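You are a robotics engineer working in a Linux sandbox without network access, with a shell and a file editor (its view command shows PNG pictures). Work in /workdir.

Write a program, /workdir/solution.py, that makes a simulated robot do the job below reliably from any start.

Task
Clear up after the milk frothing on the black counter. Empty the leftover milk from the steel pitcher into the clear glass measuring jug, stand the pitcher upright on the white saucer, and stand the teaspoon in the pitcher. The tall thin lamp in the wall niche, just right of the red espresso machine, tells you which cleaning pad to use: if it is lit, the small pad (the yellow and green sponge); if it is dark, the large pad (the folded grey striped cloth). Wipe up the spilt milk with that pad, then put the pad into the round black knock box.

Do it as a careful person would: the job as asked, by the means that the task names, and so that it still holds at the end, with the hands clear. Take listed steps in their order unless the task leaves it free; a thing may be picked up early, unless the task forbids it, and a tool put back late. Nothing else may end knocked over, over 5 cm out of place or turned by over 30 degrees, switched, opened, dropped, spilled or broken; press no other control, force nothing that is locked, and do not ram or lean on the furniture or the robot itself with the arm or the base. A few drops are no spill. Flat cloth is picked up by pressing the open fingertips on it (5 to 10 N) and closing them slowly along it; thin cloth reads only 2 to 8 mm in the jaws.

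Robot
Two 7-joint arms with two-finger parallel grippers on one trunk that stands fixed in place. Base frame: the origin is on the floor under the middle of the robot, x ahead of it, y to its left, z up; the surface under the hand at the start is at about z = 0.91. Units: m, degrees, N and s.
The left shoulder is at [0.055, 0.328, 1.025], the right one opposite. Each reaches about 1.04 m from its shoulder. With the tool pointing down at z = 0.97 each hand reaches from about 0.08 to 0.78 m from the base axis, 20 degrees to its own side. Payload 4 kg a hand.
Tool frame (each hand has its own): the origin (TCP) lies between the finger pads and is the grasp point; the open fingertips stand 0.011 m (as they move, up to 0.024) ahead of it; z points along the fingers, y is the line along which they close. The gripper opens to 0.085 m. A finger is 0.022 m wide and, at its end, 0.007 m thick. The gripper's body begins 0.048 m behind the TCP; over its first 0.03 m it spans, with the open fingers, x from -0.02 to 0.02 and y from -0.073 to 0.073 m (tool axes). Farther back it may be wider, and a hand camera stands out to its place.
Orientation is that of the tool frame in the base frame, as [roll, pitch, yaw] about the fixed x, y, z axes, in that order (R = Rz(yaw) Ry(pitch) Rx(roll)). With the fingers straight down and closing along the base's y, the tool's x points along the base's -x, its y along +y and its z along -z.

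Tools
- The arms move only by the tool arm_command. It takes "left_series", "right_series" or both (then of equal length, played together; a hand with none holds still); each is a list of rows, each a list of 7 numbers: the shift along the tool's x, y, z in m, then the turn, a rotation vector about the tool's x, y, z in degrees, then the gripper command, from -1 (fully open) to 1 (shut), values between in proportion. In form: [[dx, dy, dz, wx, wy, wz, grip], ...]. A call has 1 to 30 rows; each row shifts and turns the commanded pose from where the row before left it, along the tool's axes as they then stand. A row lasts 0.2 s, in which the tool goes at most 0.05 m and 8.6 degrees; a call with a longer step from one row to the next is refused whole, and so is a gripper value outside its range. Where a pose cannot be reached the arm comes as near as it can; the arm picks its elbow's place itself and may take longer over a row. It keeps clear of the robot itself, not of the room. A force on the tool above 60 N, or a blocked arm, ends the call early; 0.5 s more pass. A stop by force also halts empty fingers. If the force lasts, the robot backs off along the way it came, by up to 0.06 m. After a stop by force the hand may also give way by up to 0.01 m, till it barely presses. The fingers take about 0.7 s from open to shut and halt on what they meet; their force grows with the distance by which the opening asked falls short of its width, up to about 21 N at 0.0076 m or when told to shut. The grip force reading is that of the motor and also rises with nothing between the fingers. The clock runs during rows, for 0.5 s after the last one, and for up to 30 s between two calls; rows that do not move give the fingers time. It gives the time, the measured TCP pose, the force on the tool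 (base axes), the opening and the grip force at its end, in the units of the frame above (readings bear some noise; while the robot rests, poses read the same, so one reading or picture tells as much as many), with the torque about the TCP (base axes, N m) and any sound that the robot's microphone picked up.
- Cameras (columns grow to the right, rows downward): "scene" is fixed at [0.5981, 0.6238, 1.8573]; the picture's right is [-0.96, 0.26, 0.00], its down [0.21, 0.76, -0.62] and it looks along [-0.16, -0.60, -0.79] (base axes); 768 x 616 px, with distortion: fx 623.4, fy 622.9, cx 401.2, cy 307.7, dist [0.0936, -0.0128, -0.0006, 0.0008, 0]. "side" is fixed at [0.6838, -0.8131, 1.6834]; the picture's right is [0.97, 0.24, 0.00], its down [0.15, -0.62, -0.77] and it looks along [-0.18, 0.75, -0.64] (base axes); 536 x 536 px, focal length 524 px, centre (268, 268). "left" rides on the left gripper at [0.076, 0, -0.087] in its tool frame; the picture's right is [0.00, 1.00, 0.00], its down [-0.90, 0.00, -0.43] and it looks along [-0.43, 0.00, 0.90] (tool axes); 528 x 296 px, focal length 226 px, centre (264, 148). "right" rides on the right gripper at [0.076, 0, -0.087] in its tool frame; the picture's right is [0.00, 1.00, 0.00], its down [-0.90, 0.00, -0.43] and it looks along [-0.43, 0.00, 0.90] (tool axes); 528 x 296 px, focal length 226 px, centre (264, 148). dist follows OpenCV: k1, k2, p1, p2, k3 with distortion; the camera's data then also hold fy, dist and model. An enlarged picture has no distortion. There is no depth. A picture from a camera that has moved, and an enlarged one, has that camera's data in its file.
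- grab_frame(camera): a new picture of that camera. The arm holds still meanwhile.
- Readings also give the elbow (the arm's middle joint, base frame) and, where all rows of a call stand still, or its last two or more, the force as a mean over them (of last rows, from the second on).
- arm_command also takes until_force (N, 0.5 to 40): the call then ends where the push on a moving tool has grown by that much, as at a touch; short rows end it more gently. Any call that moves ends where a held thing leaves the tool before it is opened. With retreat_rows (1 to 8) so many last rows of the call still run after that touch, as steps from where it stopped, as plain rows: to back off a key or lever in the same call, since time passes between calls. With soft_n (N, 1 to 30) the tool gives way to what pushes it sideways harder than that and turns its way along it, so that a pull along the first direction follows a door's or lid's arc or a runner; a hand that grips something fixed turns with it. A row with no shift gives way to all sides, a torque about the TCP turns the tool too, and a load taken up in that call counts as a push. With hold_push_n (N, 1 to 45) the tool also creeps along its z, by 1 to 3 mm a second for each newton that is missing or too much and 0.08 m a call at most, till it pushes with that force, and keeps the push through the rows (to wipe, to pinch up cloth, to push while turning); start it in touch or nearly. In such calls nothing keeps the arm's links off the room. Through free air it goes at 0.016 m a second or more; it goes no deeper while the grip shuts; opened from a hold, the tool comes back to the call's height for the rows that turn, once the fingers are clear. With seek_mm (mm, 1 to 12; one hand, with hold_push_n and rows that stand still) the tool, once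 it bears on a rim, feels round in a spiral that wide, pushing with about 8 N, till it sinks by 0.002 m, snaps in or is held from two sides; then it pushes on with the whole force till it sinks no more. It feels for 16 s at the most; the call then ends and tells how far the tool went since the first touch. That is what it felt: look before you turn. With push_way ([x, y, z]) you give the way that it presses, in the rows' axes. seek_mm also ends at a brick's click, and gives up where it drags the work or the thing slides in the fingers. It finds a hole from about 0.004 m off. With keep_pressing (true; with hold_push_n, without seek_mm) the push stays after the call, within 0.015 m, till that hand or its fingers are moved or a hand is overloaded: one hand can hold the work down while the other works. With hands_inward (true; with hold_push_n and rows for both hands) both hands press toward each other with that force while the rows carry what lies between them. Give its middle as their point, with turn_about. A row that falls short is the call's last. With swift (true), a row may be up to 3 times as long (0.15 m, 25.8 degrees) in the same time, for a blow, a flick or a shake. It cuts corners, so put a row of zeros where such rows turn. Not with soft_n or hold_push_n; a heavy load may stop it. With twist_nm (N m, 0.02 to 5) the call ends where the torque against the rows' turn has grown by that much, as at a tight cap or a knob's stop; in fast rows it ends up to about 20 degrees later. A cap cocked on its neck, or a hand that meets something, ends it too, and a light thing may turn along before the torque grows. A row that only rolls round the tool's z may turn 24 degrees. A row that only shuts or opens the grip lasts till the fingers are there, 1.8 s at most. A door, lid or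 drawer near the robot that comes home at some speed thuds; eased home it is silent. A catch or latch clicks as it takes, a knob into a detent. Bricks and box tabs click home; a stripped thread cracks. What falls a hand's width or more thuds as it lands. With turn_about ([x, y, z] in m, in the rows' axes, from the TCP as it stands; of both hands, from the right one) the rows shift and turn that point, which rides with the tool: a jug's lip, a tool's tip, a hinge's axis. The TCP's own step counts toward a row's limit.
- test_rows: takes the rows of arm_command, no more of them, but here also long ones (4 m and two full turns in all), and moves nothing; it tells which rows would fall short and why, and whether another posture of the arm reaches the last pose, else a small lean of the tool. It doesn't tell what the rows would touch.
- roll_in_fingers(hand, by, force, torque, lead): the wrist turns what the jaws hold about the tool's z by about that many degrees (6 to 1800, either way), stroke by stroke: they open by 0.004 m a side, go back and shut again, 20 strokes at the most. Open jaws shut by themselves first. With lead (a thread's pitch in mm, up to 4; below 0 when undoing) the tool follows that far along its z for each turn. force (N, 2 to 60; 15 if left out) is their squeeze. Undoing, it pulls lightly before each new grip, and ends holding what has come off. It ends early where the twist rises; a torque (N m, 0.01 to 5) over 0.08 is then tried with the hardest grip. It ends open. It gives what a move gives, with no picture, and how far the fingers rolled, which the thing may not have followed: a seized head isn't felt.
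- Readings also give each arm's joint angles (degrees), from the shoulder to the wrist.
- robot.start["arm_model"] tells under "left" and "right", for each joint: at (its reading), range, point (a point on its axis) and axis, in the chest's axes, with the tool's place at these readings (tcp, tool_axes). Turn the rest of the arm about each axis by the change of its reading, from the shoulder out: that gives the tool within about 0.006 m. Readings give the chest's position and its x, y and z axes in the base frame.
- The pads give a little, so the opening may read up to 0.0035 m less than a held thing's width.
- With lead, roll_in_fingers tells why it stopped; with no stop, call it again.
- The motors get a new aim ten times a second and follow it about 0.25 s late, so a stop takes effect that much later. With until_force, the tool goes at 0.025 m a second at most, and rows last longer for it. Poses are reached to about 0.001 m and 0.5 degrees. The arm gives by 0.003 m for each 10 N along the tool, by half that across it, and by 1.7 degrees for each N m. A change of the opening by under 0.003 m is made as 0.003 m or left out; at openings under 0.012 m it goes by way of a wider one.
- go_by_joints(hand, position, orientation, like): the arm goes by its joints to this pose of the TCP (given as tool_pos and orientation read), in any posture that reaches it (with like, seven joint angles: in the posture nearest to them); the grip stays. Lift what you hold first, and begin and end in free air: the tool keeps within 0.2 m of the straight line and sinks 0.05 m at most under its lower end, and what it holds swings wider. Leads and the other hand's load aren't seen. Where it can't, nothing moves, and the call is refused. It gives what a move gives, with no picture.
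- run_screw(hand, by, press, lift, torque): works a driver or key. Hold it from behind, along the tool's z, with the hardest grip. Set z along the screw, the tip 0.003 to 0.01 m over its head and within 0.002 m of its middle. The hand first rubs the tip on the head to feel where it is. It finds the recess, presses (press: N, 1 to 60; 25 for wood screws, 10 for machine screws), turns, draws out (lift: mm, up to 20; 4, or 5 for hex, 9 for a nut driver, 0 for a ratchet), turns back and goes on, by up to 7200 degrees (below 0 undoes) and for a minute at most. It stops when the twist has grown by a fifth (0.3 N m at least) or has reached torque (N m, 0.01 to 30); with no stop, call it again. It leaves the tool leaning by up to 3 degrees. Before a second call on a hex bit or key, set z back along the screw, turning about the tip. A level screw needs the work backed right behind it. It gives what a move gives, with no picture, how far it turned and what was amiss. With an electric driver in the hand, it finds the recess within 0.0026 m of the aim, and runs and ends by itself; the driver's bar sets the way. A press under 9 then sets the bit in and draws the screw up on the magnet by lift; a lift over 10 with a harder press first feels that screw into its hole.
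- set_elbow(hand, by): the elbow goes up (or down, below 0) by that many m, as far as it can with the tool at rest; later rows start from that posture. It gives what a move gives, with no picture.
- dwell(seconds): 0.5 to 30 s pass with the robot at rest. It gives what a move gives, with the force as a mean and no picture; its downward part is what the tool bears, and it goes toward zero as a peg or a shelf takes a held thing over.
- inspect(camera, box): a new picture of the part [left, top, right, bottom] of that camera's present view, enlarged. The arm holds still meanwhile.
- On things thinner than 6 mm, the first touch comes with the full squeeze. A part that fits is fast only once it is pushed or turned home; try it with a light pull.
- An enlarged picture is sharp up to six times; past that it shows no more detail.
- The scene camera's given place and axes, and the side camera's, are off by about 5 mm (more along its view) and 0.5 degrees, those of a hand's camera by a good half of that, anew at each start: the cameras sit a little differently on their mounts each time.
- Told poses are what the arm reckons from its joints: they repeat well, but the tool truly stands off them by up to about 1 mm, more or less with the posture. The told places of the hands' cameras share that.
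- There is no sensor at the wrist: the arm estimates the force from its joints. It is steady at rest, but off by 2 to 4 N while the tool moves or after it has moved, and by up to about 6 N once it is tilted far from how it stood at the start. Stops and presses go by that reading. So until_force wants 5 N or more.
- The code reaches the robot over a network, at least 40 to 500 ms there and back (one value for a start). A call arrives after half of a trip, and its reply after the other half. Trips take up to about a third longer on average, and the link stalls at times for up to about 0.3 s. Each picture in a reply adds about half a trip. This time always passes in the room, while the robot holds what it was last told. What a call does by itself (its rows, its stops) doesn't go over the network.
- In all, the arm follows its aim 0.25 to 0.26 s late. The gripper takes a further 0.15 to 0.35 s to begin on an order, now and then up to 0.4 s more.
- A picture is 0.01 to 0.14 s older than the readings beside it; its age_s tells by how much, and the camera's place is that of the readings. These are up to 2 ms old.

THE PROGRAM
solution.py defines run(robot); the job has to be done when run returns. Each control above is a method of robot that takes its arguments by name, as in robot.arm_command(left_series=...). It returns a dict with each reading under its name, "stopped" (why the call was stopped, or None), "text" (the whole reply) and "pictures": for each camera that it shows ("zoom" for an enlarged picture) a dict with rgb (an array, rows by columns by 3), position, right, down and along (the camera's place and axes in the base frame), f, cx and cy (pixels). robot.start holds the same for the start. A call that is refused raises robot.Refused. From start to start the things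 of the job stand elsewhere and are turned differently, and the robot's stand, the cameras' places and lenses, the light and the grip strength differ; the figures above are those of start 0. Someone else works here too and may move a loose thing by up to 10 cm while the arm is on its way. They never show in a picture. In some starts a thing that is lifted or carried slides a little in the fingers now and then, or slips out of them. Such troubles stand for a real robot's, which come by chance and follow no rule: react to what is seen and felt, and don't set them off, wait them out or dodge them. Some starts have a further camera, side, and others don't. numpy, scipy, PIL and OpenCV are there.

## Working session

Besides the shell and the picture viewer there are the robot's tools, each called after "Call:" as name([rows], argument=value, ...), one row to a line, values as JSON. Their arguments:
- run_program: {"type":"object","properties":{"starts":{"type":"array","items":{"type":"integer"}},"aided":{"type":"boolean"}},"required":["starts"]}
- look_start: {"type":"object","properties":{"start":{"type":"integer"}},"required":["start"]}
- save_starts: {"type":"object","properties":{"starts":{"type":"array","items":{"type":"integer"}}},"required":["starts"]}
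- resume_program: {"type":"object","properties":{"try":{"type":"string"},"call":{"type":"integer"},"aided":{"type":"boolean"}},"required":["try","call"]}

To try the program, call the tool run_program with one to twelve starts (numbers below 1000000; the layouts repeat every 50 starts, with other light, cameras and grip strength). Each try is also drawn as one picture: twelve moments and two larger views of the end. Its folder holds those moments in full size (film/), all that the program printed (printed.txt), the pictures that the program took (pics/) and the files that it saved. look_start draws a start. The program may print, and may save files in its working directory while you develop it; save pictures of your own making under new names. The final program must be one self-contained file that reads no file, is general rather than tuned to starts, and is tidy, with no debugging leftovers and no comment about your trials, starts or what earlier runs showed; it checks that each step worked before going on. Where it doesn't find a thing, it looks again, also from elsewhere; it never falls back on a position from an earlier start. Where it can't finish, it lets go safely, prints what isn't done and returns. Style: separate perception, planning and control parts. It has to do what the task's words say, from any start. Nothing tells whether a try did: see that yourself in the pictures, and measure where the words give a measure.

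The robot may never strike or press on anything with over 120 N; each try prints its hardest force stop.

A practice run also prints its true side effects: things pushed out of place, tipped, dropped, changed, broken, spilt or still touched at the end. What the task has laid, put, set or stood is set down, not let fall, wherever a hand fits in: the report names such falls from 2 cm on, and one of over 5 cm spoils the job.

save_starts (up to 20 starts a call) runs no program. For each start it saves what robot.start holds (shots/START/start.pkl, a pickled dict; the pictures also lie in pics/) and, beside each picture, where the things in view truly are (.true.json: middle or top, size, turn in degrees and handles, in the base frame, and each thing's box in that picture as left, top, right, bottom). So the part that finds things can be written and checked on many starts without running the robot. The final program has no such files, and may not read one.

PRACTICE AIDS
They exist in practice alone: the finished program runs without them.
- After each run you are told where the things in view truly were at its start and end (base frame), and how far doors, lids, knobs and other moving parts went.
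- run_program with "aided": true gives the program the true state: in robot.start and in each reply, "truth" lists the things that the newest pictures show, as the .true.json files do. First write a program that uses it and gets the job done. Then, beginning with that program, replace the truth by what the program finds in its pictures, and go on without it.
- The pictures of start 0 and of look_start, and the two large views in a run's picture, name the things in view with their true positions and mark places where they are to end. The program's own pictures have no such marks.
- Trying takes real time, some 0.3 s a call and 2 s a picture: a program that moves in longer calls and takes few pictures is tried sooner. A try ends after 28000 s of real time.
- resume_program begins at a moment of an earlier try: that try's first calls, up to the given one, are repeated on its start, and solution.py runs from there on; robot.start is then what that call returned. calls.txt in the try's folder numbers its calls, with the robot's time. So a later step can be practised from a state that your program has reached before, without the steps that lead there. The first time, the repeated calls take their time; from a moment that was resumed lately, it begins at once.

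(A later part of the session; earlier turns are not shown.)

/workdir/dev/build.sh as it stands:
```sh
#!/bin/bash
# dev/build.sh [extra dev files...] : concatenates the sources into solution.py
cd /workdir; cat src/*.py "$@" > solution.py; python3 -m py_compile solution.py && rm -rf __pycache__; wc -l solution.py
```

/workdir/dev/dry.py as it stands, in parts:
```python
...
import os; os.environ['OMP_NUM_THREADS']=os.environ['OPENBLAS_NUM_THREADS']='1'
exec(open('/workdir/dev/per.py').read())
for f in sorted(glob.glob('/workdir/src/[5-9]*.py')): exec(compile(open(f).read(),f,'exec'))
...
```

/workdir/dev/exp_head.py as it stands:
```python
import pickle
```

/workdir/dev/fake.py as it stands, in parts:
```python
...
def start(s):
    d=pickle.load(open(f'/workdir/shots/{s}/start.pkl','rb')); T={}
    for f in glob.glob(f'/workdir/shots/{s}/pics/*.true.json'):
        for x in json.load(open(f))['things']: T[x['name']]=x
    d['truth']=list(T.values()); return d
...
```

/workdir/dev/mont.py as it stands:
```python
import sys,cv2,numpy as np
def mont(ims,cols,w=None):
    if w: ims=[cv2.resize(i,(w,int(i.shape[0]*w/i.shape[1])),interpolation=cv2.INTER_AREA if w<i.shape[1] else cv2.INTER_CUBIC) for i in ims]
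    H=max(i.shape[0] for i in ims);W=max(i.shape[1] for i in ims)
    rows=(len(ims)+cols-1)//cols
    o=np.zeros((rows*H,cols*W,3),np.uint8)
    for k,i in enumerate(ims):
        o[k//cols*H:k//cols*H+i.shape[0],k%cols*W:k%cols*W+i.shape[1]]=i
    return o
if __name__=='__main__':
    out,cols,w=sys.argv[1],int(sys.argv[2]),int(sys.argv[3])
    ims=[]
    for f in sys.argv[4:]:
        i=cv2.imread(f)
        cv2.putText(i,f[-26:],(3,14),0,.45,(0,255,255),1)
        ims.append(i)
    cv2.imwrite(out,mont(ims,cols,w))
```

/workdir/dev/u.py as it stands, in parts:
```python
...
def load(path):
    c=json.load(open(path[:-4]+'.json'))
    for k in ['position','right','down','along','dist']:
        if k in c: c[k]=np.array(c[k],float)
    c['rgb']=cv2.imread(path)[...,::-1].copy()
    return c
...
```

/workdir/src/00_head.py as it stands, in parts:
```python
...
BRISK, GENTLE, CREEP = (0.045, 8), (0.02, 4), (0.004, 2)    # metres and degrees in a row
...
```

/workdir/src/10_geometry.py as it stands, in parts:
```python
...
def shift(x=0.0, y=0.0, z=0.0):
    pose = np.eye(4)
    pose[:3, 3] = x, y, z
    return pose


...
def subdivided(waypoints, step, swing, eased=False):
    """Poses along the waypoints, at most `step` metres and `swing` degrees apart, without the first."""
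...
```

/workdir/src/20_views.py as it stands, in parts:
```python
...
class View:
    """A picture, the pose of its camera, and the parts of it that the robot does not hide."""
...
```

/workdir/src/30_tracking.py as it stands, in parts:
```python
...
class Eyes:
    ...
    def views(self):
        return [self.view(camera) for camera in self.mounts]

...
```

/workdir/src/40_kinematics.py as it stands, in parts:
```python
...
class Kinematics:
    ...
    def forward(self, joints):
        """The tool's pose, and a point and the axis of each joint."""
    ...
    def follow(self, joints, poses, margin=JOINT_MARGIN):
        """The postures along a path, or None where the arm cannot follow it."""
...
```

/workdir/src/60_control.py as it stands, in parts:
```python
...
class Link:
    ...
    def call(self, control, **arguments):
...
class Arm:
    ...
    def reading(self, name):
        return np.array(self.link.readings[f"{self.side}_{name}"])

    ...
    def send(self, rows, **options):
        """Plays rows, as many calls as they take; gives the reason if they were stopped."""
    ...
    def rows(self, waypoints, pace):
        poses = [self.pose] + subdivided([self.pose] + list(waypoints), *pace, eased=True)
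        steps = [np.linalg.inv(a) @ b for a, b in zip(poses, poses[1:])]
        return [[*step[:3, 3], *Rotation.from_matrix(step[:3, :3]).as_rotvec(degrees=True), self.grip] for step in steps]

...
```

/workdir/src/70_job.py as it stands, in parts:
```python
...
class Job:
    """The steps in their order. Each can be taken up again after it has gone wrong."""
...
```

Call:
run_program(starts=[4,11,13], aided=true)

```text
start 4: the program ran to its end; ended at 252 s after 174 calls; force stops 0; side effects: pitcher tipped; spilled 89 ml or g; sponge was laid on the spill, not wiped over it; something was spilt; picture: runs/016_start4/film.png
truly, at the start (base frame, m): milk pitcher middle [0.61, -0.021, 0.958], turned -82.0 degrees; measuring jug middle [0.796, -0.004, 0.966], turned 7.0 degrees; saucer middle [0.79, -0.36, 0.919], turned 102.0 degrees; teaspoon middle [0.399, -0.235, 0.917], turned -177.0 degrees; sponge middle [0.59, 0.218, 0.926]; knock box middle [0.757, 0.281, 0.97], turned -77.0 degrees
truly, at the end (base frame, m): milk pitcher middle [0.691, -0.05, 0.941], turned 180.0 degrees; measuring jug middle [0.796, -0.004, 0.966], turned 7.0 degrees; saucer middle [0.79, -0.36, 0.919], turned 102.0 degrees; teaspoon middle [0.399, -0.235, 0.917], turned -177.0 degrees; sponge middle [0.59, 0.218, 0.926]; knock box middle [0.757, 0.281, 0.97], turned -77.0 degrees; bar cloth middle [0.479, 0.431, 0.913], its own corners [[0.427, 0.475, 0.911], [0.425, 0.469, 0.913], [0.426, 0.468, 0.914], [0.429, 0.472, 0.917]], 28% lying open; right steam arm middle [0.764, 0.583, 1.205], turned to 0.0 degrees (shut 0.0, open 100.0)
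truly, parts that move: right steam arm turns from 0 (shut) to 100 (open) degrees: 0 at the start, 0 to 0 on the way, 0 at the end; right steam knob turns from 0 (shut) to 120 (open) degrees: -0 at the start, -0 to -0 on the way, -0 at the end
empty_pitcher: go_by_joints was refused: it found no way there; nothing moved
empty_pitcher: go_by_joints was refused: it found no way there; nothing moved
empty_pitcher: stopped in row 8 (right hand): the held thing left the tool; the commanded pose is now the measured one
empty_pitcher: the pitcher is not to be seen
empty_pitcher: the pitcher is not to be seen
Not done: empty the pitcher into the jug; stand the pitcher on the saucer; stand the teaspoon in the pitcher; wipe up the spilt milk; put the pad into the knock box

start 11: the program ran to its end; ended at 450 s after 337 calls; force stops 0; side effects: sponge was laid on the spill, not wiped over it; picture: runs/016_start11/film.png
truly, at the start (base frame, m): milk pitcher middle [0.541, -0.506, 0.958], turned -27.0 degrees; measuring jug middle [0.625, -0.151, 0.966], turned 106.0 degrees; saucer middle [0.697, -0.337, 0.919], turned 170.0 degrees; teaspoon middle [0.368, -0.269, 0.917], turned -75.0 degrees; sponge middle [0.547, 0.314, 0.926]; knock box middle [0.75, 0.082, 0.97], turned -180.0 degrees; bar cloth middle [0.429, 0.381, 0.913], its own corners [[0.377, 0.425, 0.911], [0.375, 0.419, 0.913], [0.376, 0.418, 0.914], [0.379, 0.422, 0.917]], 28% lying open; right steam arm middle [0.714, 0.533, 1.205], turned to 0.0 degrees (shut 0.0, open 100.0)
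truly, at the end (base frame, m): milk pitcher middle [0.69, -0.322, 0.972], turned -60.0 degrees; measuring jug middle [0.625, -0.151, 0.966], turned 106.0 degrees; saucer middle [0.697, -0.337, 0.919], turned 170.0 degrees; teaspoon middle [0.368, -0.269, 0.917], turned -75.0 degrees; sponge middle [0.547, 0.314, 0.926]; knock box middle [0.75, 0.082, 0.97], turned -180.0 degrees; tamper middle [0.865, -0.279, 0.958], turned -90.0 degrees; tasting glass middle [0.902, -0.441, 0.94], turned -90.0 degrees; tasting glass middle [0.886, -0.166, 0.94], turned -90.0 degrees; tamper middle [0.868, -0.618, 0.958], turned -90.0 degrees; right steam arm middle [0.714, 0.533, 1.205], turned to 0.0 degrees (shut 0.0, open 100.0); tamper middle [0.872, -0.065, 0.956], turned -90.0 degrees; bar cloth middle [0.429, 0.381, 0.913], its own corners [[0.377, 0.425, 0.911], [0.375, 0.419, 0.913], [0.376, 0.418, 0.914], [0.379, 0.422, 0.917]], 28% lying open
truly, parts that move: right steam arm turns from 0 (shut) to 100 (open) degrees: 0 at the start, 0 to 0 on the way, 0 at the end; right steam knob turns from 0 (shut) to 120 (open) degrees: -0 at the start, -0 to -0 on the way, -0 at the end; wall television button slides from 0 (shut) to 2 (open) mm: -0 at the start, -0 to -0 on the way, -0 at the end
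stand_pitcher: the pitcher is not to be seen
stand_pitcher: the pitcher is not to be seen
stand_pitcher: the pitcher is not to be seen
stand_pitcher: the pitcher is not to be seen
stand_pitcher: the pitcher is not to be seen
Not done: stand the pitcher on the saucer; stand the teaspoon in the pitcher; wipe up the spilt milk; put the pad into the knock box

start 13: the program ran to its end; ended at 49 s after 27 calls; force stops 0; side effects: pitcher is still touched; sponge was laid on the spill, not wiped over it; picture: runs/016_start13/film.png
truly, at the start (base frame, m): milk pitcher middle [0.412, -0.282, 0.958], turned -151.0 degrees; measuring jug middle [0.728, 0.064, 0.966], turned 128.0 degrees; saucer middle [0.605, -0.241, 0.919], turned 57.0 degrees; teaspoon middle [0.502, -0.022, 0.917], turned 84.0 degrees; sponge middle [0.484, 0.259, 0.926]; knock box middle [0.646, 0.301, 0.97], turned 113.0 degrees
truly, at the end (base frame, m): milk pitcher middle [0.148, 0.034, 1.287], turned -170.0 degrees; measuring jug middle [0.728, 0.064, 0.966], turned 128.0 degrees; saucer middle [0.605, -0.241, 0.919], turned 57.0 degrees; teaspoon middle [0.502, -0.022, 0.917], turned 84.0 degrees; sponge middle [0.484, 0.259, 0.926]; knock box middle [0.646, 0.301, 0.97], turned 113.0 degrees; right steam knob middle [0.661, 0.688, 1.346], turned to -0.0 degrees (shut 0.0, open 120.0); right steam arm middle [0.714, 0.633, 1.205], turned to 0.0 degrees (shut 0.0, open 100.0); bar cloth middle [0.429, 0.481, 0.913], its own corners [[0.377, 0.525, 0.911], [0.375, 0.519, 0.913], [0.376, 0.518, 0.914], [0.379, 0.522, 0.917]], 28% lying open
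truly, parts that move: right steam arm turns from 0 (shut) to 100 (open) degrees: 0 at the start, 0 to 0 on the way, 0 at the end; right steam knob turns from 0 (shut) to 120 (open) degrees: -0 at the start, -0 to -0 on the way, -0 at the end; wall television button slides from 0 (shut) to 2 (open) mm: -0 at the start, -0 to -0 on the way, -0 at the end
empty_pitcher: go_by_joints was refused: it found no way there; nothing moved
empty_pitcher: there is no free place for the pitcher
empty_pitcher: there is no free place for the pitcher
empty_pitcher: there is no free place for the pitcher
empty_pitcher: there is no free place for the pitcher
Not done: empty the pitcher into the jug; stand the pitcher on the saucer; stand the teaspoon in the pitcher; wipe up the spilt milk; put the pad into the knock box
```

```bash
cd /workdir; cut -c1-230 runs/016_start4/log.txt | head -70; echo; cut -c1-230 runs/016_start13/log.txt | head -36; grep -n -i "refus\|go_by" runs/016_start13/calls.txt | cut -c1-300 | tail -3
```

```text
STEP look_round #0
  PLAN left cost 0.20/0.00 hd 25 dsc 45 cam -0.7 [0.45 0.27 1.28] [ 38  -9   0  88  40  80 117]
#1 3/5 go_ l   [0.4495, 0.2697, 1.2798] F [-1.0, -1.9, -1.7] o 0.0851 0.1 [0, 0, 0, 0, 0, 0, 0]  
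  PLAN left cost 0.35/0.00 hd -15 dsc 45 cam 0.7 [0.4  0.37 1.33] [-37 -18   0  85 -34  83  47]
#4 6/11 go_ l   [0.3977, 0.3409, 1.2471] F [0.7, -1.9, -0.6] o 0.0851 0.0 [2, 0, 1, 0, 0, 0, -1]  
#5 8/16 go_ l   [0.3997, 0.3697, 1.3306] F [0.8, -0.7, 0.0] o 0.0851 0.0 [3, 0, 2, 0, 1, -1, -1]  
  PLAN right cost 0.44/0.00 hd 15 dsc 45 cam 0.7 [ 0.4  -0.37  1.33] [-37 -18   0  85 -34  83  47]
#6 14/25 go_ r   [0.3998, -0.3696, 1.3301] F [-1.8, 0.4, 2.5] o 0.0851 0.0 [4, 0, 2, 0, 1, -1, -1]  
  SURVEY pitcher 0.613 -0.036 -82 s0.63 err 0 1 0
  SURVEY jug 0.819 -0.001 7 s0.32 err 3 1 -0
  SURVEY knock box 0.757 0.283 13 s0.72 err 0 2 0
  SURVEY saucer 0.790 -0.358 0 s0.94 err -0 2 0
  SURVEY spoon 0.399 -0.234 -176 s0.66 err -0 1 1
  SURVEY sponge 0.590 0.218 78 s0.72 err -0 0 1
  SURVEY cloth 0.481 0.431 104 s0.71 err -1 0 0
STEP empty_pitcher #14
  PLAN right cost 0.77/0.15 hd 8 dsc 30 cam 0.9 [ 0.611 -0.037  0.973] [ 49  19   0 124 -68 -38  40]
#15 30/71 go_ r   [0.6101, -0.1728, 1.216] F [-2.9, -0.3, 4.2] o 0.0851 0.0 [-9, 0, -9, 0, 0, -1, 0]  
#16 34/77 go_ r   [0.538, -0.0463, 1.0159] F [-0.7, -0.3, 3.8] o 0.0851 0.1 [0, 0, 0, 0, -1, 0, 1]  
  SIGHT #17-22 pitcher 0.613 -0.037 -82 s0.68 err 1 0 0
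#23 39/94 arm r 3  [0.539, -0.0476, 1.0149] F [-2.4, 1.0, 3.2] o 0.0851 0.1   
#24 41/98 arm r 7  [0.6118, -0.0373, 0.9735] F [-2.0, 1.5, 3.6] o 0.0851 0.2   
#25 43/102 arm r 5  [0.6117, -0.0375, 0.9737] F [-1.9, 1.3, 3.7] o 0.0768 27.1   
  HOLD pitcher centre in own axes [-17.  -1.  48.] {'yaw': -82.0, 'tilt': 0, 'foot_top_z': [0.91, 1.007]}
#26 45/108 arm r 9  [0.611, -0.0372, 1.113] F [-1.8, 0.2, -0.3] o 0.0768 26.7   
  HOLD pitcher centre in own axes [-17.  -1.  48.] {'yaw': -82.0, 'tilt': 0, 'foot_top_z': [1.048, 1.146]}
  PLAN right cost 0.50/0.00 hd 51 dsc 29 cam 0.9 [0.779 0.037 1.121] [ 18  38   0  67 -54  30  64]
TROUBLE go_by_joints was refused: it found no way there; nothing moved
  PLAN right cost 0.99/0.00 hd 23 dsc 30 cam 0.9 [ 0.595 -0.101  0.982] [-25  20 -60 119 -56 -20  64]
#28 50/123 go_ r   [0.5949, -0.1006, 1.0815] F [-1.2, 1.7, 0.7] o 0.0768 26.4 [3, -1, 4, 0, 1, 1, -2]  
#29 52/133 arm r 7  [0.5944, -0.1001, 0.9899] F [-2.6, -0.5, 2.3] o 0.0768 27.1   
#30 55/138 arm r 15 {'until_force': 6.0} [0.5954, -0.101, 0.9736] F [-1.8, -0.2, 4.0] o 0.0768 27.2  stopped in row 9 (right hand): the force on the tool changed by as much as was asked; the commanded pose now lies on the row's li
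  HOLD pitcher centre in own axes [-17.  -0.  48.] {'yaw': -67.0, 'tilt': 0, 'foot_top_z': [0.91, 1.007]}
#31 57/144 arm r 5  [0.5949, -0.1009, 0.9736] F [-2.5, -1.3, 3.6] o 0.0851 0.1   
#32 59/151 arm r 7  [0.5268, -0.1311, 1.015] F [-2.1, 0.0, 1.8] o 0.0851 0.1   
#33 60/154 arm r 3  [0.527, -0.131, 1.015] F [-2.0, 0.0, 1.8] o 0.0851 0.2   
  PLAN right cost 0.51/0.00 hd 15 dsc 45 cam 0.7 [ 0.4  -0.37  1.33] [-37 -18   0  85 -34  83  47]
#34 62/161 go_ r   [0.5675, -0.131, 1.1542] F [-3.6, 1.0, 3.0] o 0.0851 0.0 [-2, 0, -2, 0, -4, 0, 4]  
#35 67/177 go_ r   [0.3998, -0.3701, 1.3298] F [-0.5, 1.1, 2.5] o 0.0851 0.1 [4, 0, 2, 0, 2, -1, -2]  
  PLAN right cost 1.42/0.75 hd 11 dsc 38 cam 0.8 [ 0.594 -0.1    0.973] [ 10  11 -30 126 -78 -26  63]
#40 75/206 go_ r   [0.5852, -0.1837, 1.2406] F [-2.9, -1.8, 3.6] o 0.0851 0.1 [-4, 0, -4, 0, -1, 0, 1]  
#41 79/217 go_ r   [0.5289, -0.1133, 1.0256] F [-0.8, 0.7, 5.6] o 0.0851 0.0 [3, -1, 4, 0, 0, 1, 0]  
  SIGHT #42-47 pitcher 0.597 -0.099 -67 s0.57 err 1 -0 0
#48 84/239 arm r 3  [0.5296, -0.1122, 1.0259] F [-1.5, -0.6, 4.8] o 0.0851 0.0   
#49 86/245 arm r 7  [0.595, -0.1002, 0.9732] F [-3.1, -0.9, 3.8] o 0.0851 0.1   
#50 88/251 arm r 5  [0.5949, -0.1002, 0.973] F [-1.7, 0.5, 3.2] o 0.076 27.0   
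  HOLD pitcher centre in own axes [-17.  -1.  48.] {'yaw': -67.0, 'tilt': 0, 'foot_top_z': [0.91, 1.007]}
#51 90/257 arm r 10  [0.596, -0.1004, 1.1129] F [-2.3, 0.8, -0.4] o 0.076 26.8   
  HOLD pitcher centre in own axes [-17.  -2.  48.] {'yaw': -67.0, 'tilt': 0, 'foot_top_z': [1.049, 1.146]}
  PLAN right cost 0.65/0.00 hd 26 dsc 39 cam 0.8 [0.79  0.046 1.12 ] [ 44  41  30  57 -18  34  -2]
TROUBLE go_by_joints was refused: it found no way there; nothing moved
  PLAN right cost 0.36/0.00 hd 11 dsc 38 cam 0.8 [ 0.594 -0.101  0.981] [   7   13  -30  110 -106  -24   97]
#53 93/266 go_ r   [0.5939, -0.1012, 1.0808] F [-1.5, -0.2, 1.0] o 0.076 26.6 [0, 0, 0, 0, 0, 0, 0]  
#54 95/274 arm r 7  [0.5949, -0.1004, 0.9892] F [-2.5, 1.5, 0.9] o 0.076 26.8   
#55 97/280 arm r 15 {'until_force': 6.0} [0.5946, -0.1001, 0.9732] F [-2.3, -0.3, 4.5] o 0.076 27.3  stopped in row 9 (right hand): the force on the tool changed by as much as was asked; the commanded pose now lies on the row's li
  HOLD pitcher centre in own axes [-17.  -2.  48.] {'yaw': -67.0, 'tilt': 0, 'foot_top_z': [0.91, 1.007]}
#56 99/285 arm r 5  [0.5946, -0.1001, 0.9732] F [-2.3, -0.3, 4.8] o 0.0851 0.1   
#57 101/290 arm r 7  [0.5286, -0.113, 1.0257] F [-0.5, -0.4, 2.4] o 0.0851 0.0   
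#58 102/294 arm r 3  [0.5284, -0.113, 1.0258] F [-0.4, -0.2, 2.2] o 0.0851 0.0   
  PLAN right cost 0.47/0.00 hd 15 dsc 45 cam 0.7 [ 0.4  -0.37  1.33] [-37 -18   0  85 -34  83  47]
#59 106/304 go_ r   [0.585, -0.1907, 1.2419] F [-2.7, 1.7, 2.5] o 0.0851 0.1 [4, 0, 3, 0, 1, 0, -2]  
#60 109/315 go_ r   [0.3997, -0.3703, 1.3302] F [-0.6, 0.0, 2.6] o 0.0851 0.1 [3, 0, 2, 0, 1, -1, -1]  
  PLAN right cost 1.42/0.75 hd 11 dsc 38 cam 0.8 [ 0.594 -0.1    0.973] [ 10  11 -30 126 -78 -26  63]
#65 117/345 go_ r   [0.5855, -0.1852, 1.2402] F [-2.2, 0.2, 3.8] o 0.0851 0.0 [-1, 0, -1, 0, -1, 0, 1]  
#66 121/357 go_ r   [0.5287, -0.1133, 1.0254] F [-1.2, -1.4, 4.4] o 0.0851 0.1 [2, 0, 2, 0, -1, 0, 0]  
  SIGHT #67-72 pitcher 0.596 -0.099 -67 s0.65 err 2 -0 0
#73 126/380 arm r 3  [0.529, -0.1126, 1.026] F [-0.3, 1.0, 3.1] o 0.0851 0.0   
#74 128/385 arm r 7  [0.5952, -0.0997, 0.9728] F [-2.2, 0.6, 3.9] o 0.0851 0.1   
#75 130/390 arm r 5  [0.5951, -0.0999, 0.9733] F [-2.9, 0.9, 4.7] o 0.076 26.7   
  HOLD pitcher centre in own axes [-17.  -2.  48.] {'yaw': -67.0, 'tilt': 0, 'foot_top_z': [0.91, 1.007]}

STEP look_round #0
  PLAN left cost 0.21/0.00 hd 25 dsc 45 cam -0.7 [0.45 0.27 1.28] [ 38  -9   0  88  40  79 117]
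#1 3/5 go_ l   [0.4499, 0.2694, 1.2799] F [1.6, 1.0, 1.3] o 0.0853 0.1 [-2, 0, -2, 0, 0, 0, 0]  
  PLAN left cost 0.35/0.00 hd -15 dsc 45 cam 0.7 [0.4  0.37 1.33] [-37 -18   0  85 -34  83  47]
#4 6/11 go_ l   [0.3983, 0.3409, 1.2467] F [1.8, 0.6, 2.7] o 0.0853 0.0 [1, 0, 1, 0, 0, 0, 0]  
#5 8/16 go_ l   [0.3995, 0.37, 1.3304] F [0.7, -0.8, 0.0] o 0.0853 0.0 [3, 0, 2, 0, 1, -1, -1]  
  PLAN right cost 0.43/0.00 hd 15 dsc 45 cam 0.7 [ 0.4  -0.37  1.33] [-37 -18   0  85 -34  83  47]
#6 14/24 go_ r   [0.3996, -0.3693, 1.3298] F [-0.9, 0.8, -0.4] o 0.0853 0.0 [3, 0, 2, 0, 1, -1, -1]  
  SURVEY pitcher 0.399 -0.291 -151 s0.55 err 2 -1 0
  SURVEY jug 0.717 0.081 129 s0.29 err 2 1 1
  SURVEY knock box 0.646 0.302 23 s0.67 err -0 1 0
  SURVEY saucer 0.607 -0.242 0 s0.90 err 2 -1 0
  SURVEY spoon 0.504 -0.022 84 s0.64 err 2 0 -0
  SURVEY sponge 0.484 0.261 124 s0.72 err -0 2 -0
  SURVEY cloth 0.429 0.479 105 s0.71 err -2 -2 1
STEP empty_pitcher #14
  PLAN right cost 0.84/0.00 hd 119 dsc 20 cam 0.9 [ 0.4   -0.293  0.973] [-54  67 -60  70  -6 106 116]
#15 32/73 go_ r   [0.4394, -0.3627, 1.002] F [1.1, 1.3, 0.6] o 0.0853 0.1 [0, 0, 1, 0, -1, 0, 1]  
  SIGHT #16-21 pitcher 0.399 -0.292 -150 s0.57 err 1 -2 1
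#22 36/90 arm r 3  [0.4394, -0.3625, 1.002] F [1.2, 1.4, 0.8] o 0.0853 0.0   
#23 38/93 arm r 7  [0.4, -0.2932, 0.9721] F [1.1, 0.0, 1.6] o 0.0853 0.1   
#24 41/98 arm r 5  [0.4002, -0.2933, 0.9723] F [0.9, -0.8, 1.7] o 0.0772 42.7   
  HOLD pitcher centre in own axes [-16.  -2.  48.] {'yaw': -151.0, 'tilt': 0, 'foot_top_z': [0.91, 1.007]}
#25 43/104 arm r 10  [0.3994, -0.2928, 1.1129] F [-0.4, 1.0, -2.7] o 0.0772 42.5   
  HOLD pitcher centre in own axes [-16.  -2.  48.] {'yaw': -151.0, 'tilt': 0, 'foot_top_z': [1.05, 1.148]}
  PLAN right cost 0.72/0.00 hd 11 dsc 20 cam 0.9 [0.73  0.027 1.119] [ 36  30   0  90 -66 -22  57]
#26 48/117 go_ r   [0.1328, 0.0271, 1.301] F [1.0, 1.5, -2.2] o 0.0772 42.6 [-1, 0, 0, 0, 0, 1, 0]  
TROUBLE go_by_joints was refused: it found no way there; nothing moved
TROUBLE there is no free place for the pitcher
TROUBLE there is no free place for the pitcher
TROUBLE there is no free place for the pitcher
TROUBLE there is no free place for the pitcher
END
6:6 13.9 s go_by_joints
15:15 31.8 s go_by_joints
26:26 48.4 s go_by_joints
```

View /workdir/runs/016_start4/film.png

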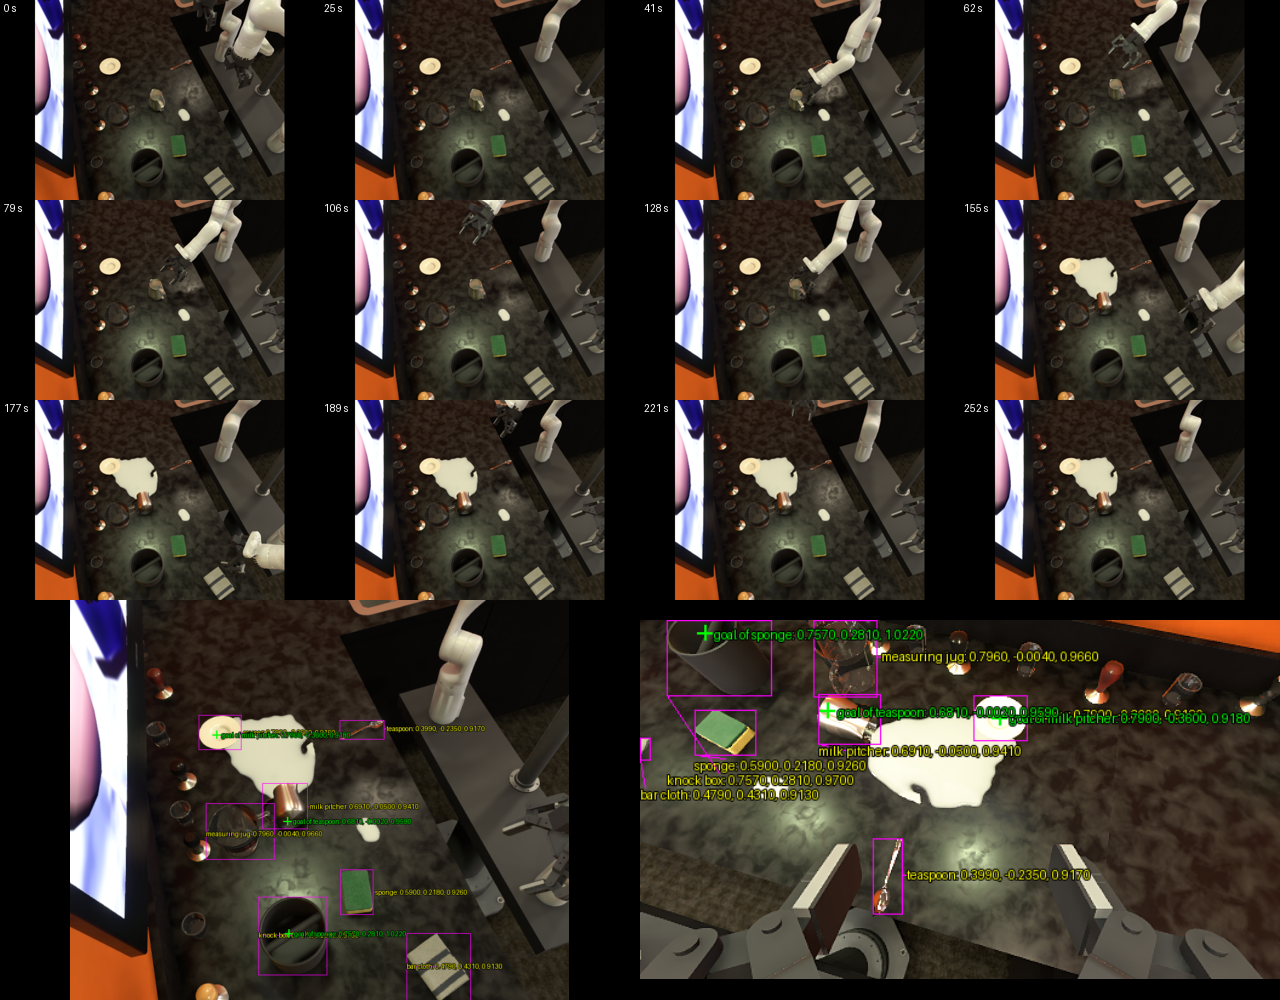

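```bash
cd /workdir; cut -c1-230 runs/016_start4/log.txt | sed -n 71,76p; echo; cut -c1-230 runs/016_start11/log.txt | sed -n 15,50p; ls runs/016_start11/pics | grep png | sed -n 1,60p | tr '\n' ' '; head -30 runs/016_start11/calls.txt | tail -8
```

```text
#76 132/404 arm r 9  [0.5941, -0.0985, 1.0965] F [-0.5, 0.3, 2.6] o 0.0173 0.0  stopped in row 8 (right hand): the held thing left the tool; the commanded pose is now the measured one 
TROUBLE stopped in row 8 (right hand): the held thing left the tool; the commanded pose is now the measured one
#77 134/419 arm r 3  [0.5943, -0.0984, 1.0965] F [-1.3, -0.2, 2.8] o 0.0851 0.1   
#78 135/425 arm r 3  [0.5948, -0.0998, 1.1127] F [-1.4, 0.9, 2.6] o 0.0851 0.0   
  PLAN right cost 0.47/0.00 hd 15 dsc 45 cam 0.7 [ 0.4  -0.37  1.33] [-37 -18   0  85 -34  83  47]
#79 139/445 go_ r   [0.6183, -0.1841, 1.3841] F [-2.0, 1.3, 5.0] o 0.0851 0.1 [4, 0, 4, 0, 0, -1, 0]  

STEP empty_pitcher #13
  PLAN right cost 0.50/0.00 hd 64 dsc 20 cam 0.9 [ 0.555 -0.516  0.973] [-71  59 -30  65 -37  93 120]
#14 31/67 go_ r   [0.4995, -0.469, 1.2162] F [1.3, 2.3, 1.6] o 0.0851 0.1 [2, 0, 3, 0, -1, 1, 0]  
#15 33/72 go_ r   [0.5187, -0.5883, 1.0016] F [1.4, 5.3, 1.5] o 0.0851 0.1 [0, 0, -1, 0, 0, 0, 0]  
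  SIGHT #16-21 pitcher 0.555 -0.514 -26 s0.63 err -0 -1 1
#22 38/90 arm r 3  [0.5198, -0.587, 1.0018] F [1.3, 4.0, 2.0] o 0.0851 0.1   
#23 40/93 arm r 7  [0.554, -0.516, 0.9736] F [0.8, 4.2, 0.6] o 0.0851 0.1   
#24 42/98 arm r 5  [0.5543, -0.5161, 0.9731] F [0.8, 4.0, 1.8] o 0.0772 21.6   
  HOLD pitcher centre in own axes [-17.   1.  48.] {'yaw': -27.0, 'tilt': 0, 'foot_top_z': [0.91, 1.007]}
#25 45/103 arm r 9  [0.5544, -0.516, 1.113] F [0.5, 6.3, 0.4] o 0.0772 21.5   
  HOLD pitcher centre in own axes [-16.   1.  48.] {'yaw': -27.0, 'tilt': 0, 'foot_top_z': [1.05, 1.147]}
  PLAN right cost 0.45/0.00 hd 78 dsc 20 cam 0.9 [ 0.567 -0.12   1.12 ] [-30  29 -30  98 -66  62 116]
#26 47/109 go_ r   [0.5716, -0.121, 1.1254] F [0.6, 4.4, -1.0] o 0.0772 22.0 [-1, 0, -1, 0, 0, 0, 0]  
  SIGHT #27-33 jug 0.619 -0.132 106 s0.40 err -0 -0 -0
  HOLD pitcher centre in own axes [-16.   2.  48.] {'yaw': -16.0, 'tilt': 0, 'foot_top_z': [1.062, 1.159]}
#34 54/134 arm r 10  [0.5593, -0.1193, 1.1122] F [-1.6, 3.8, -2.0] o 0.0772 21.7   
#35 59/159 arm r 24  [0.5675, -0.1219, 1.1133] F [-1.5, 2.9, -1.4] o 0.0772 21.7   
#36 65/211 arm r 24  [0.5986, -0.1288, 1.1206] F [-2.0, 4.6, -0.8] o 0.0772 21.6   
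#37 67/220 dwe r   [0.5985, -0.1287, 1.1206] F [-2.1, 4.6, -0.7] o 0.0772 22.1   
#38 71/228 arm r 16  [0.5612, -0.1202, 1.1109] F [0.2, 3.8, 0.4] o 0.0772 21.9   
#39 75/238 arm r 16  [0.5696, -0.1216, 1.1259] F [2.9, 3.6, -1.9] o 0.0772 22.2   
  HOLD pitcher centre in own axes [-16.   2.  48.] {'yaw': -14.0, 'tilt': 0, 'foot_top_z': [1.063, 1.16]}
STEP stand_pitcher #39
  PLAN right cost 0.36/0.00 hd 30 dsc 20 cam 0.9 [ 0.695 -0.339  0.991] [ -22   25    0  107 -100   49  129]
#40 76/242 go_ r   [0.6326, -0.2085, 1.1999] F [-0.2, 4.6, 0.9] o 0.0772 21.8 [0, 0, 0, 0, 0, 0, 0]  
#41 78/248 go_ r   [0.6951, -0.339, 1.0907] F [0.5, 4.2, 2.1] o 0.0772 21.8 [0, 0, 0, 0, -1, 0, 0]  
  SIGHT #42-47 saucer 0.697 -0.337 0 s0.81 err -0 0 0
  HOLD pitcher centre in own axes [-17.   2.  49.] {'yaw': -61.0, 'tilt': 0, 'foot_top_z': [1.028, 1.125]}
#48 83/270 arm r 7  [0.6945, -0.3372, 0.9989] F [1.3, 5.0, 2.3] o 0.0772 21.3   
#49 86/276 arm r 15 {'until_force': 6.0} [0.6947, -0.3374, 0.9867] F [0.2, 3.9, 2.6] o 0.0772 21.6  stopped in row 9 (right hand): the force on the tool changed by as much as was asked; the commanded pose now lies on the row's lin
  HOLD pitcher centre in own axes [-16.   2.  48.] {'yaw': -60.0, 'tilt': 0, 'foot_top_z': [0.923, 1.021]}
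#50 88/280 arm r 5  [0.6947, -0.3374, 0.9867] F [0.5, 4.3, 2.3] o 0.0851 0.1   
#51 89/284 arm r 7  [0.6249, -0.3774, 1.0154] F [-0.3, 7.0, 2.8] o 0.0851 0.1   
#52 91/286 arm r 3  [0.6252, -0.3771, 1.015] F [-0.4, 6.9, 2.7] o 0.0851 0.1   
  SIGHT #53-60 pitcher NONE
  PLAN right cost 0.52/0.00 hd 0 dsc 55 cam 0.6 [ 0.542 -0.337  1.141] [ -1  -1   0 100  -1  46   2]
000_left.png 000_right.png 000_scene.png 000_side.png 002_left.png 003_zoom.png 008_scene.png 009_right.png 010_left.png 011_side.png 012_left.png 014_right.png 015_scene.png 016_side.png 020_left.png 021_right.png 022_scene.png 023_side.png 024_zoom.png 025_zoom.png 033_left.png 034_right.png 035_scene.png 036_side.png 037_zoom.png 038_zoom.png 039_zoom.png 053_left.png 054_right.png 055_scene.png 056_side.png 057_zoom.png 058_zoom.png 065_left.png 066_right.png 068_scene.png 069_side.png 070_zoom.png 071_zoom.png 072_zoom.png 074_zoom.png 078_left.png 079_right.png 080_scene.png 081_side.png 082_zoom.png 083_zoom.png 084_zoom.png 085_zoom.png 086_zoom.png 091_left.png 092_right.png 093_scene.png 094_side.png 095_zoom.png 096_zoom.png 097_zoom.png 098_zoom.png 099_zoom.png 103_left.png 23 40.3 s arm_command
24 42.4 s arm_command
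25 44.7 s arm_command
26 47.3 s go_by_joints
27 47.4 s grab_frame
28 47.5 s grab_frame
29 47.8 s grab_frame
30 47.9 s grab_frame
```

```bash
cd /workdir; cat > dev/resume.py <<'EOF'


def resumed(robot, n, job=True):
    import json, glob, pickle
    d = pickle.load(open(f'/workdir/shots/{n % 50}/start.pkl', 'rb'))
    now = robot.dwell(seconds=.5)
    robot.start = {**d, **now, 'pictures': d['pictures']}
    job = Job(robot)
    for a in job.worker.arms:
        if a.opening < .083: a.grip = 1.0
    return job
EOF
cat > dev/e5.py <<'EOF'
def run(robot):
    job = resumed(robot, 4); a = job.worker.right; k = a.kinematics
    q0 = a.joints; goal = np.radians([18, 38, 0, 67, -54, 30, 64]); print(np.degrees(q0).round())
    up = np.linalg.inv(a.pose)[:3, 2]
    def info(qa, qb):
        P = [k.forward(q)[0] for q in np.linspace(qa, qb, 11)]
        return 'tilt %.0f zmin %.3f' % (max(np.degrees(np.arccos(min(1, p[2, :3] @ up))) for p in P), min(p[2, 3] for p in P))
    def attempt(tag, q, like=True):
        pose = k.forward(q)[0]; qa = a.joints
        kw = dict(hand='right', position=pose[:3, 3].tolist(), orientation=Rotation.from_matrix(pose[:3, :3]).as_euler('xyz', degrees=True).tolist())
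        if like: kw['like'] = np.degrees(q).tolist()
        try:
            r = a.link.call('go_by_joints', **kw); print(tag, 'ok', pose[:3, 3].round(3), info(qa, q), np.degrees(a.joints - q).round(), r['time']); return True
        except Trouble as t:
            print(tag, 'REFUSED', pose[:3, 3].round(3), info(qa, q)); return False
    def raised(q, dz):
        p = k.forward(q)[0]; return k.follow(q, subdivided([p, shift(z=dz) @ p], .02, 5))[-1]
    attempt('same', goal)
    for dz in (.02, .05, .1, .15):
        if attempt('raised %.2f' % dz, raised(goal, dz)):
            attempt('  down', goal) and attempt('  up', raised(goal, dz)); attempt('  back', q0); break
    for f in (.25, .5, .75, 1):
        attempt('part %.2f' % f, q0 + f * (goal - q0))
EOF
dev/build.sh dev/resume.py dev/e5.py
```

```text
1613 solution.py
```

Call:
resume_program(try="016_start4", call=26, aided=true)

```text
start 4: the program ran to its end; ended at 54 s after 10 calls; force stops 0; side effects: pitcher is still touched; sponge was laid on the spill, not wiped over it; picture: runs/017_start4/film.png
truly, at the start (base frame, m): milk pitcher middle [0.61, -0.021, 0.958], turned -82.0 degrees; measuring jug middle [0.796, -0.004, 0.966], turned 7.0 degrees; saucer middle [0.79, -0.36, 0.919], turned 102.0 degrees; teaspoon middle [0.399, -0.235, 0.917], turned -177.0 degrees; sponge middle [0.59, 0.218, 0.926]; knock box middle [0.757, 0.281, 0.97], turned -77.0 degrees
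truly, at the end (base frame, m): milk pitcher middle [0.768, 0.051, 1.103], turned -45.0 degrees; measuring jug middle [0.796, -0.004, 0.966], turned 7.0 degrees; saucer middle [0.79, -0.36, 0.919], turned 102.0 degrees; teaspoon middle [0.399, -0.235, 0.917], turned -177.0 degrees; sponge middle [0.59, 0.218, 0.926]; knock box middle [0.757, 0.281, 0.97], turned -77.0 degrees; tamper middle [0.922, -0.015, 0.956], turned -90.0 degrees; tasting glass middle [0.936, -0.116, 0.94], turned -90.0 degrees; tasting glass middle [0.958, 0.178, 0.94], turned -90.0 degrees; tamper middle [0.915, -0.229, 0.958], turned -90.0 degrees; tamper middle [0.954, 0.333, 0.958], turned -90.0 degrees; bar cloth middle [0.479, 0.431, 0.913], its own corners [[0.427, 0.475, 0.911], [0.425, 0.469, 0.913], [0.426, 0.468, 0.914], [0.429, 0.472, 0.917]], 28% lying open; right steam arm middle [0.764, 0.583, 1.205], turned to 0.0 degrees (shut 0.0, open 100.0)
truly, parts that move: right steam arm turns from 0 (shut) to 100 (open) degrees: 0 at the start, 0 to 0 on the way, 0 at the end
[ 46.  16.   6. 106. -96. -27.  77.]
same REFUSED [0.78  0.037 1.118] tilt 6 zmin 1.112
raised 0.02 REFUSED [0.78  0.037 1.138] tilt 8 zmin 1.112
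raised 0.05 REFUSED [0.78  0.037 1.168] tilt 10 zmin 1.112
raised 0.10 REFUSED [0.779 0.037 1.218] tilt 13 zmin 1.112
raised 0.15 REFUSED [0.78  0.037 1.268] tilt 17 zmin 1.112
part 0.25 ok [0.67  0.022 1.139] tilt 5 zmin 1.112 [-0. -0. -0. -0. -2. -0.  2.] 48.3
part 0.50 ok [0.717 0.056 1.151] tilt 6 zmin 1.140 [ 2. -0.  2.  0. -4.  1.  4.] 50.5
part 0.75 ok [0.752 0.062 1.143] tilt 6 zmin 1.143 [-1.  0. -2. -0.  3. -1. -3.] 52.1
part 1.00 ok [0.78  0.037 1.118] tilt 4 zmin 1.118 [ 1. -0.  2.  0. -2.  0.  1.] 53.6
```

```bash
cd /workdir; cat > dev/e6.py <<'EOF'
def run(robot):
    job = resumed(robot, 4); a = job.worker.right; P0 = a.pose
    def show(tag):
        r = robot.grab_frame(camera='right'); t = [x for x in r['truth'] if x['name'] == 'milk pitcher']
        print(tag, a.link.readings['time'], a.reading('tool_pos'), a.opening, a.reading('grasp_force'), t and (t[0]['centre'], t[0]['yaw'], t[0]['tilt'], t[0]['foot_top_z']), a.link.readings['stopped'])
    show('start')
    for z in (.01, .02, .04, .06, .08, .1, .12, .14):
        st = a.send(a.rows([shift(z=z) @ P0], GENTLE)); show(z)
        if st: break
EOF
dev/build.sh dev/resume.py dev/e6.py; grep -n "130\.\|132\." runs/016_start4/calls.txt
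```

```text
1599 solution.py
74:74 132.0 s arm_command
```

Call:
resume_program(try="016_start4", call=73, aided=true)

```text
start 4: the program ran to its end; ended at 141 s after 18 calls; force stops 0; side effects: pitcher is still touched; sponge was laid on the spill, not wiped over it; picture: runs/018_start4/film.png
truly, at the start (base frame, m): milk pitcher middle [0.61, -0.021, 0.958], turned -82.0 degrees; measuring jug middle [0.796, -0.004, 0.966], turned 7.0 degrees; saucer middle [0.79, -0.36, 0.919], turned 102.0 degrees; teaspoon middle [0.399, -0.235, 0.917], turned -177.0 degrees; sponge middle [0.59, 0.218, 0.926]; knock box middle [0.757, 0.281, 0.97], turned -77.0 degrees
truly, at the end (base frame, m): milk pitcher middle [0.589, -0.085, 1.098], turned -66.0 degrees; measuring jug middle [0.796, -0.004, 0.966], turned 7.0 degrees; saucer middle [0.79, -0.36, 0.919], turned 102.0 degrees; teaspoon middle [0.399, -0.235, 0.917], turned -177.0 degrees; sponge middle [0.59, 0.218, 0.926]; knock box middle [0.757, 0.281, 0.97], turned -77.0 degrees; tamper middle [0.922, -0.015, 0.956], turned -90.0 degrees; tamper middle [0.915, -0.229, 0.958], turned -90.0 degrees; tasting glass middle [0.936, -0.116, 0.94], turned -90.0 degrees; bar cloth middle [0.479, 0.431, 0.913], its own corners [[0.427, 0.475, 0.911], [0.425, 0.469, 0.913], [0.426, 0.468, 0.914], [0.429, 0.472, 0.917]], 28% lying open; right steam arm middle [0.764, 0.583, 1.205], turned to 0.0 degrees (shut 0.0, open 100.0)
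truly, parts that move: right steam arm turns from 0 (shut) to 100 (open) degrees: 0 at the start, 0 to 0 on the way, 0 at the end
start 130.4 [ 0.5956 -0.0996  0.9729] 0.0765 26.0 ([0.589, -0.084, 0.958], -66.0, 0, [0.91, 1.007]) None
0.01 131.7 [ 0.595  -0.0989  0.983 ] 0.0765 26.7 ([0.588, -0.083, 0.969], -66.0, 0, [0.92, 1.017]) None
0.02 132.9 [ 0.5961 -0.0995  0.9927] 0.0765 26.8 ([0.589, -0.084, 0.978], -66.0, 0, [0.93, 1.027]) None
0.04 134.4 [ 0.5957 -0.1002  1.0137] 0.0765 27.0 ([0.589, -0.085, 0.999], -66.0, 0, [0.95, 1.047]) None
0.06 135.6 [ 0.595  -0.0989  1.0322] 0.0765 26.9 ([0.588, -0.083, 1.018], -66.0, 0, [0.969, 1.066]) None
0.08 137.1 [ 0.5965 -0.1003  1.0535] 0.0765 27.1 ([0.589, -0.085, 1.038], -66.0, 0, [0.99, 1.087]) None
0.1 138.3 [ 0.5949 -0.0998  1.0732] 0.0765 26.4 ([0.588, -0.084, 1.058], -66.0, 0, [1.01, 1.107]) None
0.12 139.6 [ 0.5954 -0.0986  1.0925] 0.0765 26.8 ([0.588, -0.083, 1.078], -66.0, 0, [1.029, 1.126]) None
0.14 141.0 [ 0.596  -0.1008  1.1126] 0.0765 27.2 ([0.589, -0.085, 1.098], -66.0, 0, [1.049, 1.146]) None
```

```bash
cd /workdir; cat >> dev/per.py <<'EOF'
def tried(run):
    """views of a debug run by call number (my numbering, as in log.txt)"""
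    dump=pickle.load(open(f'/workdir/runs/{run}/views.pkl','rb'))[2:]; files=[f for f in sorted(glob.glob(f'/workdir/runs/{run}/pics/*.png'),key=lambda f:int(f.split('/')[-1].split('_')[0])) if '/000_' not in f]
    assert len(dump)==len(files),(len(dump),len(files)); out={}
    class Lazy(dict):
        def __missing__(s,n):
            d,f=out[n]; v=View(d['camera'],{**d['picture'],'rgb':cv2.imread(f)[...,::-1].copy()},d['mount'],d['limbs']); v.info=d; v.zoom='zoom' in f; v.file=f; s[n]=v
            if v.zoom: v.counter_level=s[max(m for m in out if m<n and out[m][0]['camera']==d['camera'] and 'zoom' not in out[m][1])].counter_level
            return v
        def span(s,a,b,zoom=None): return [s[n] for n in range(a,b+1) if n in out and (zoom is None or s[n].zoom==zoom)]
    for d,f in zip(dump,files): out[d['n']]=(d,f)
    return Lazy()
def show(views,cols=3,w=420,mask=True):
    ims=[]
    for v in views:
        im=v.rgb[...,::-1].copy()
        if mask: cv2.drawContours(im,cv2.findContours(1-v.clear,cv2.RETR_LIST,cv2.CHAIN_APPROX_NONE)[0],-1,(255,0,255),1)
        im=cv2.resize(im,(w,int(im.shape[0]*w/im.shape[1])),interpolation=cv2.INTER_AREA); cv2.putText(im,'%d %s'%(v.info['n'],v.camera),(3,14),0,.45,(0,255,255)); ims.append(im)
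    cv2.imwrite('/workdir/dev/m.png',mont(ims,cols))
EOF
cat > /tmp/t11.py <<'EOF'
exec(open('/workdir/dev/per.py').read())
R=tried('016_start11'); show(R.span(53,60)+R.span(31,33)+R.span(28,28),4,380)
EOF
python3 /tmp/t11.py
```

```text
(no output)
```

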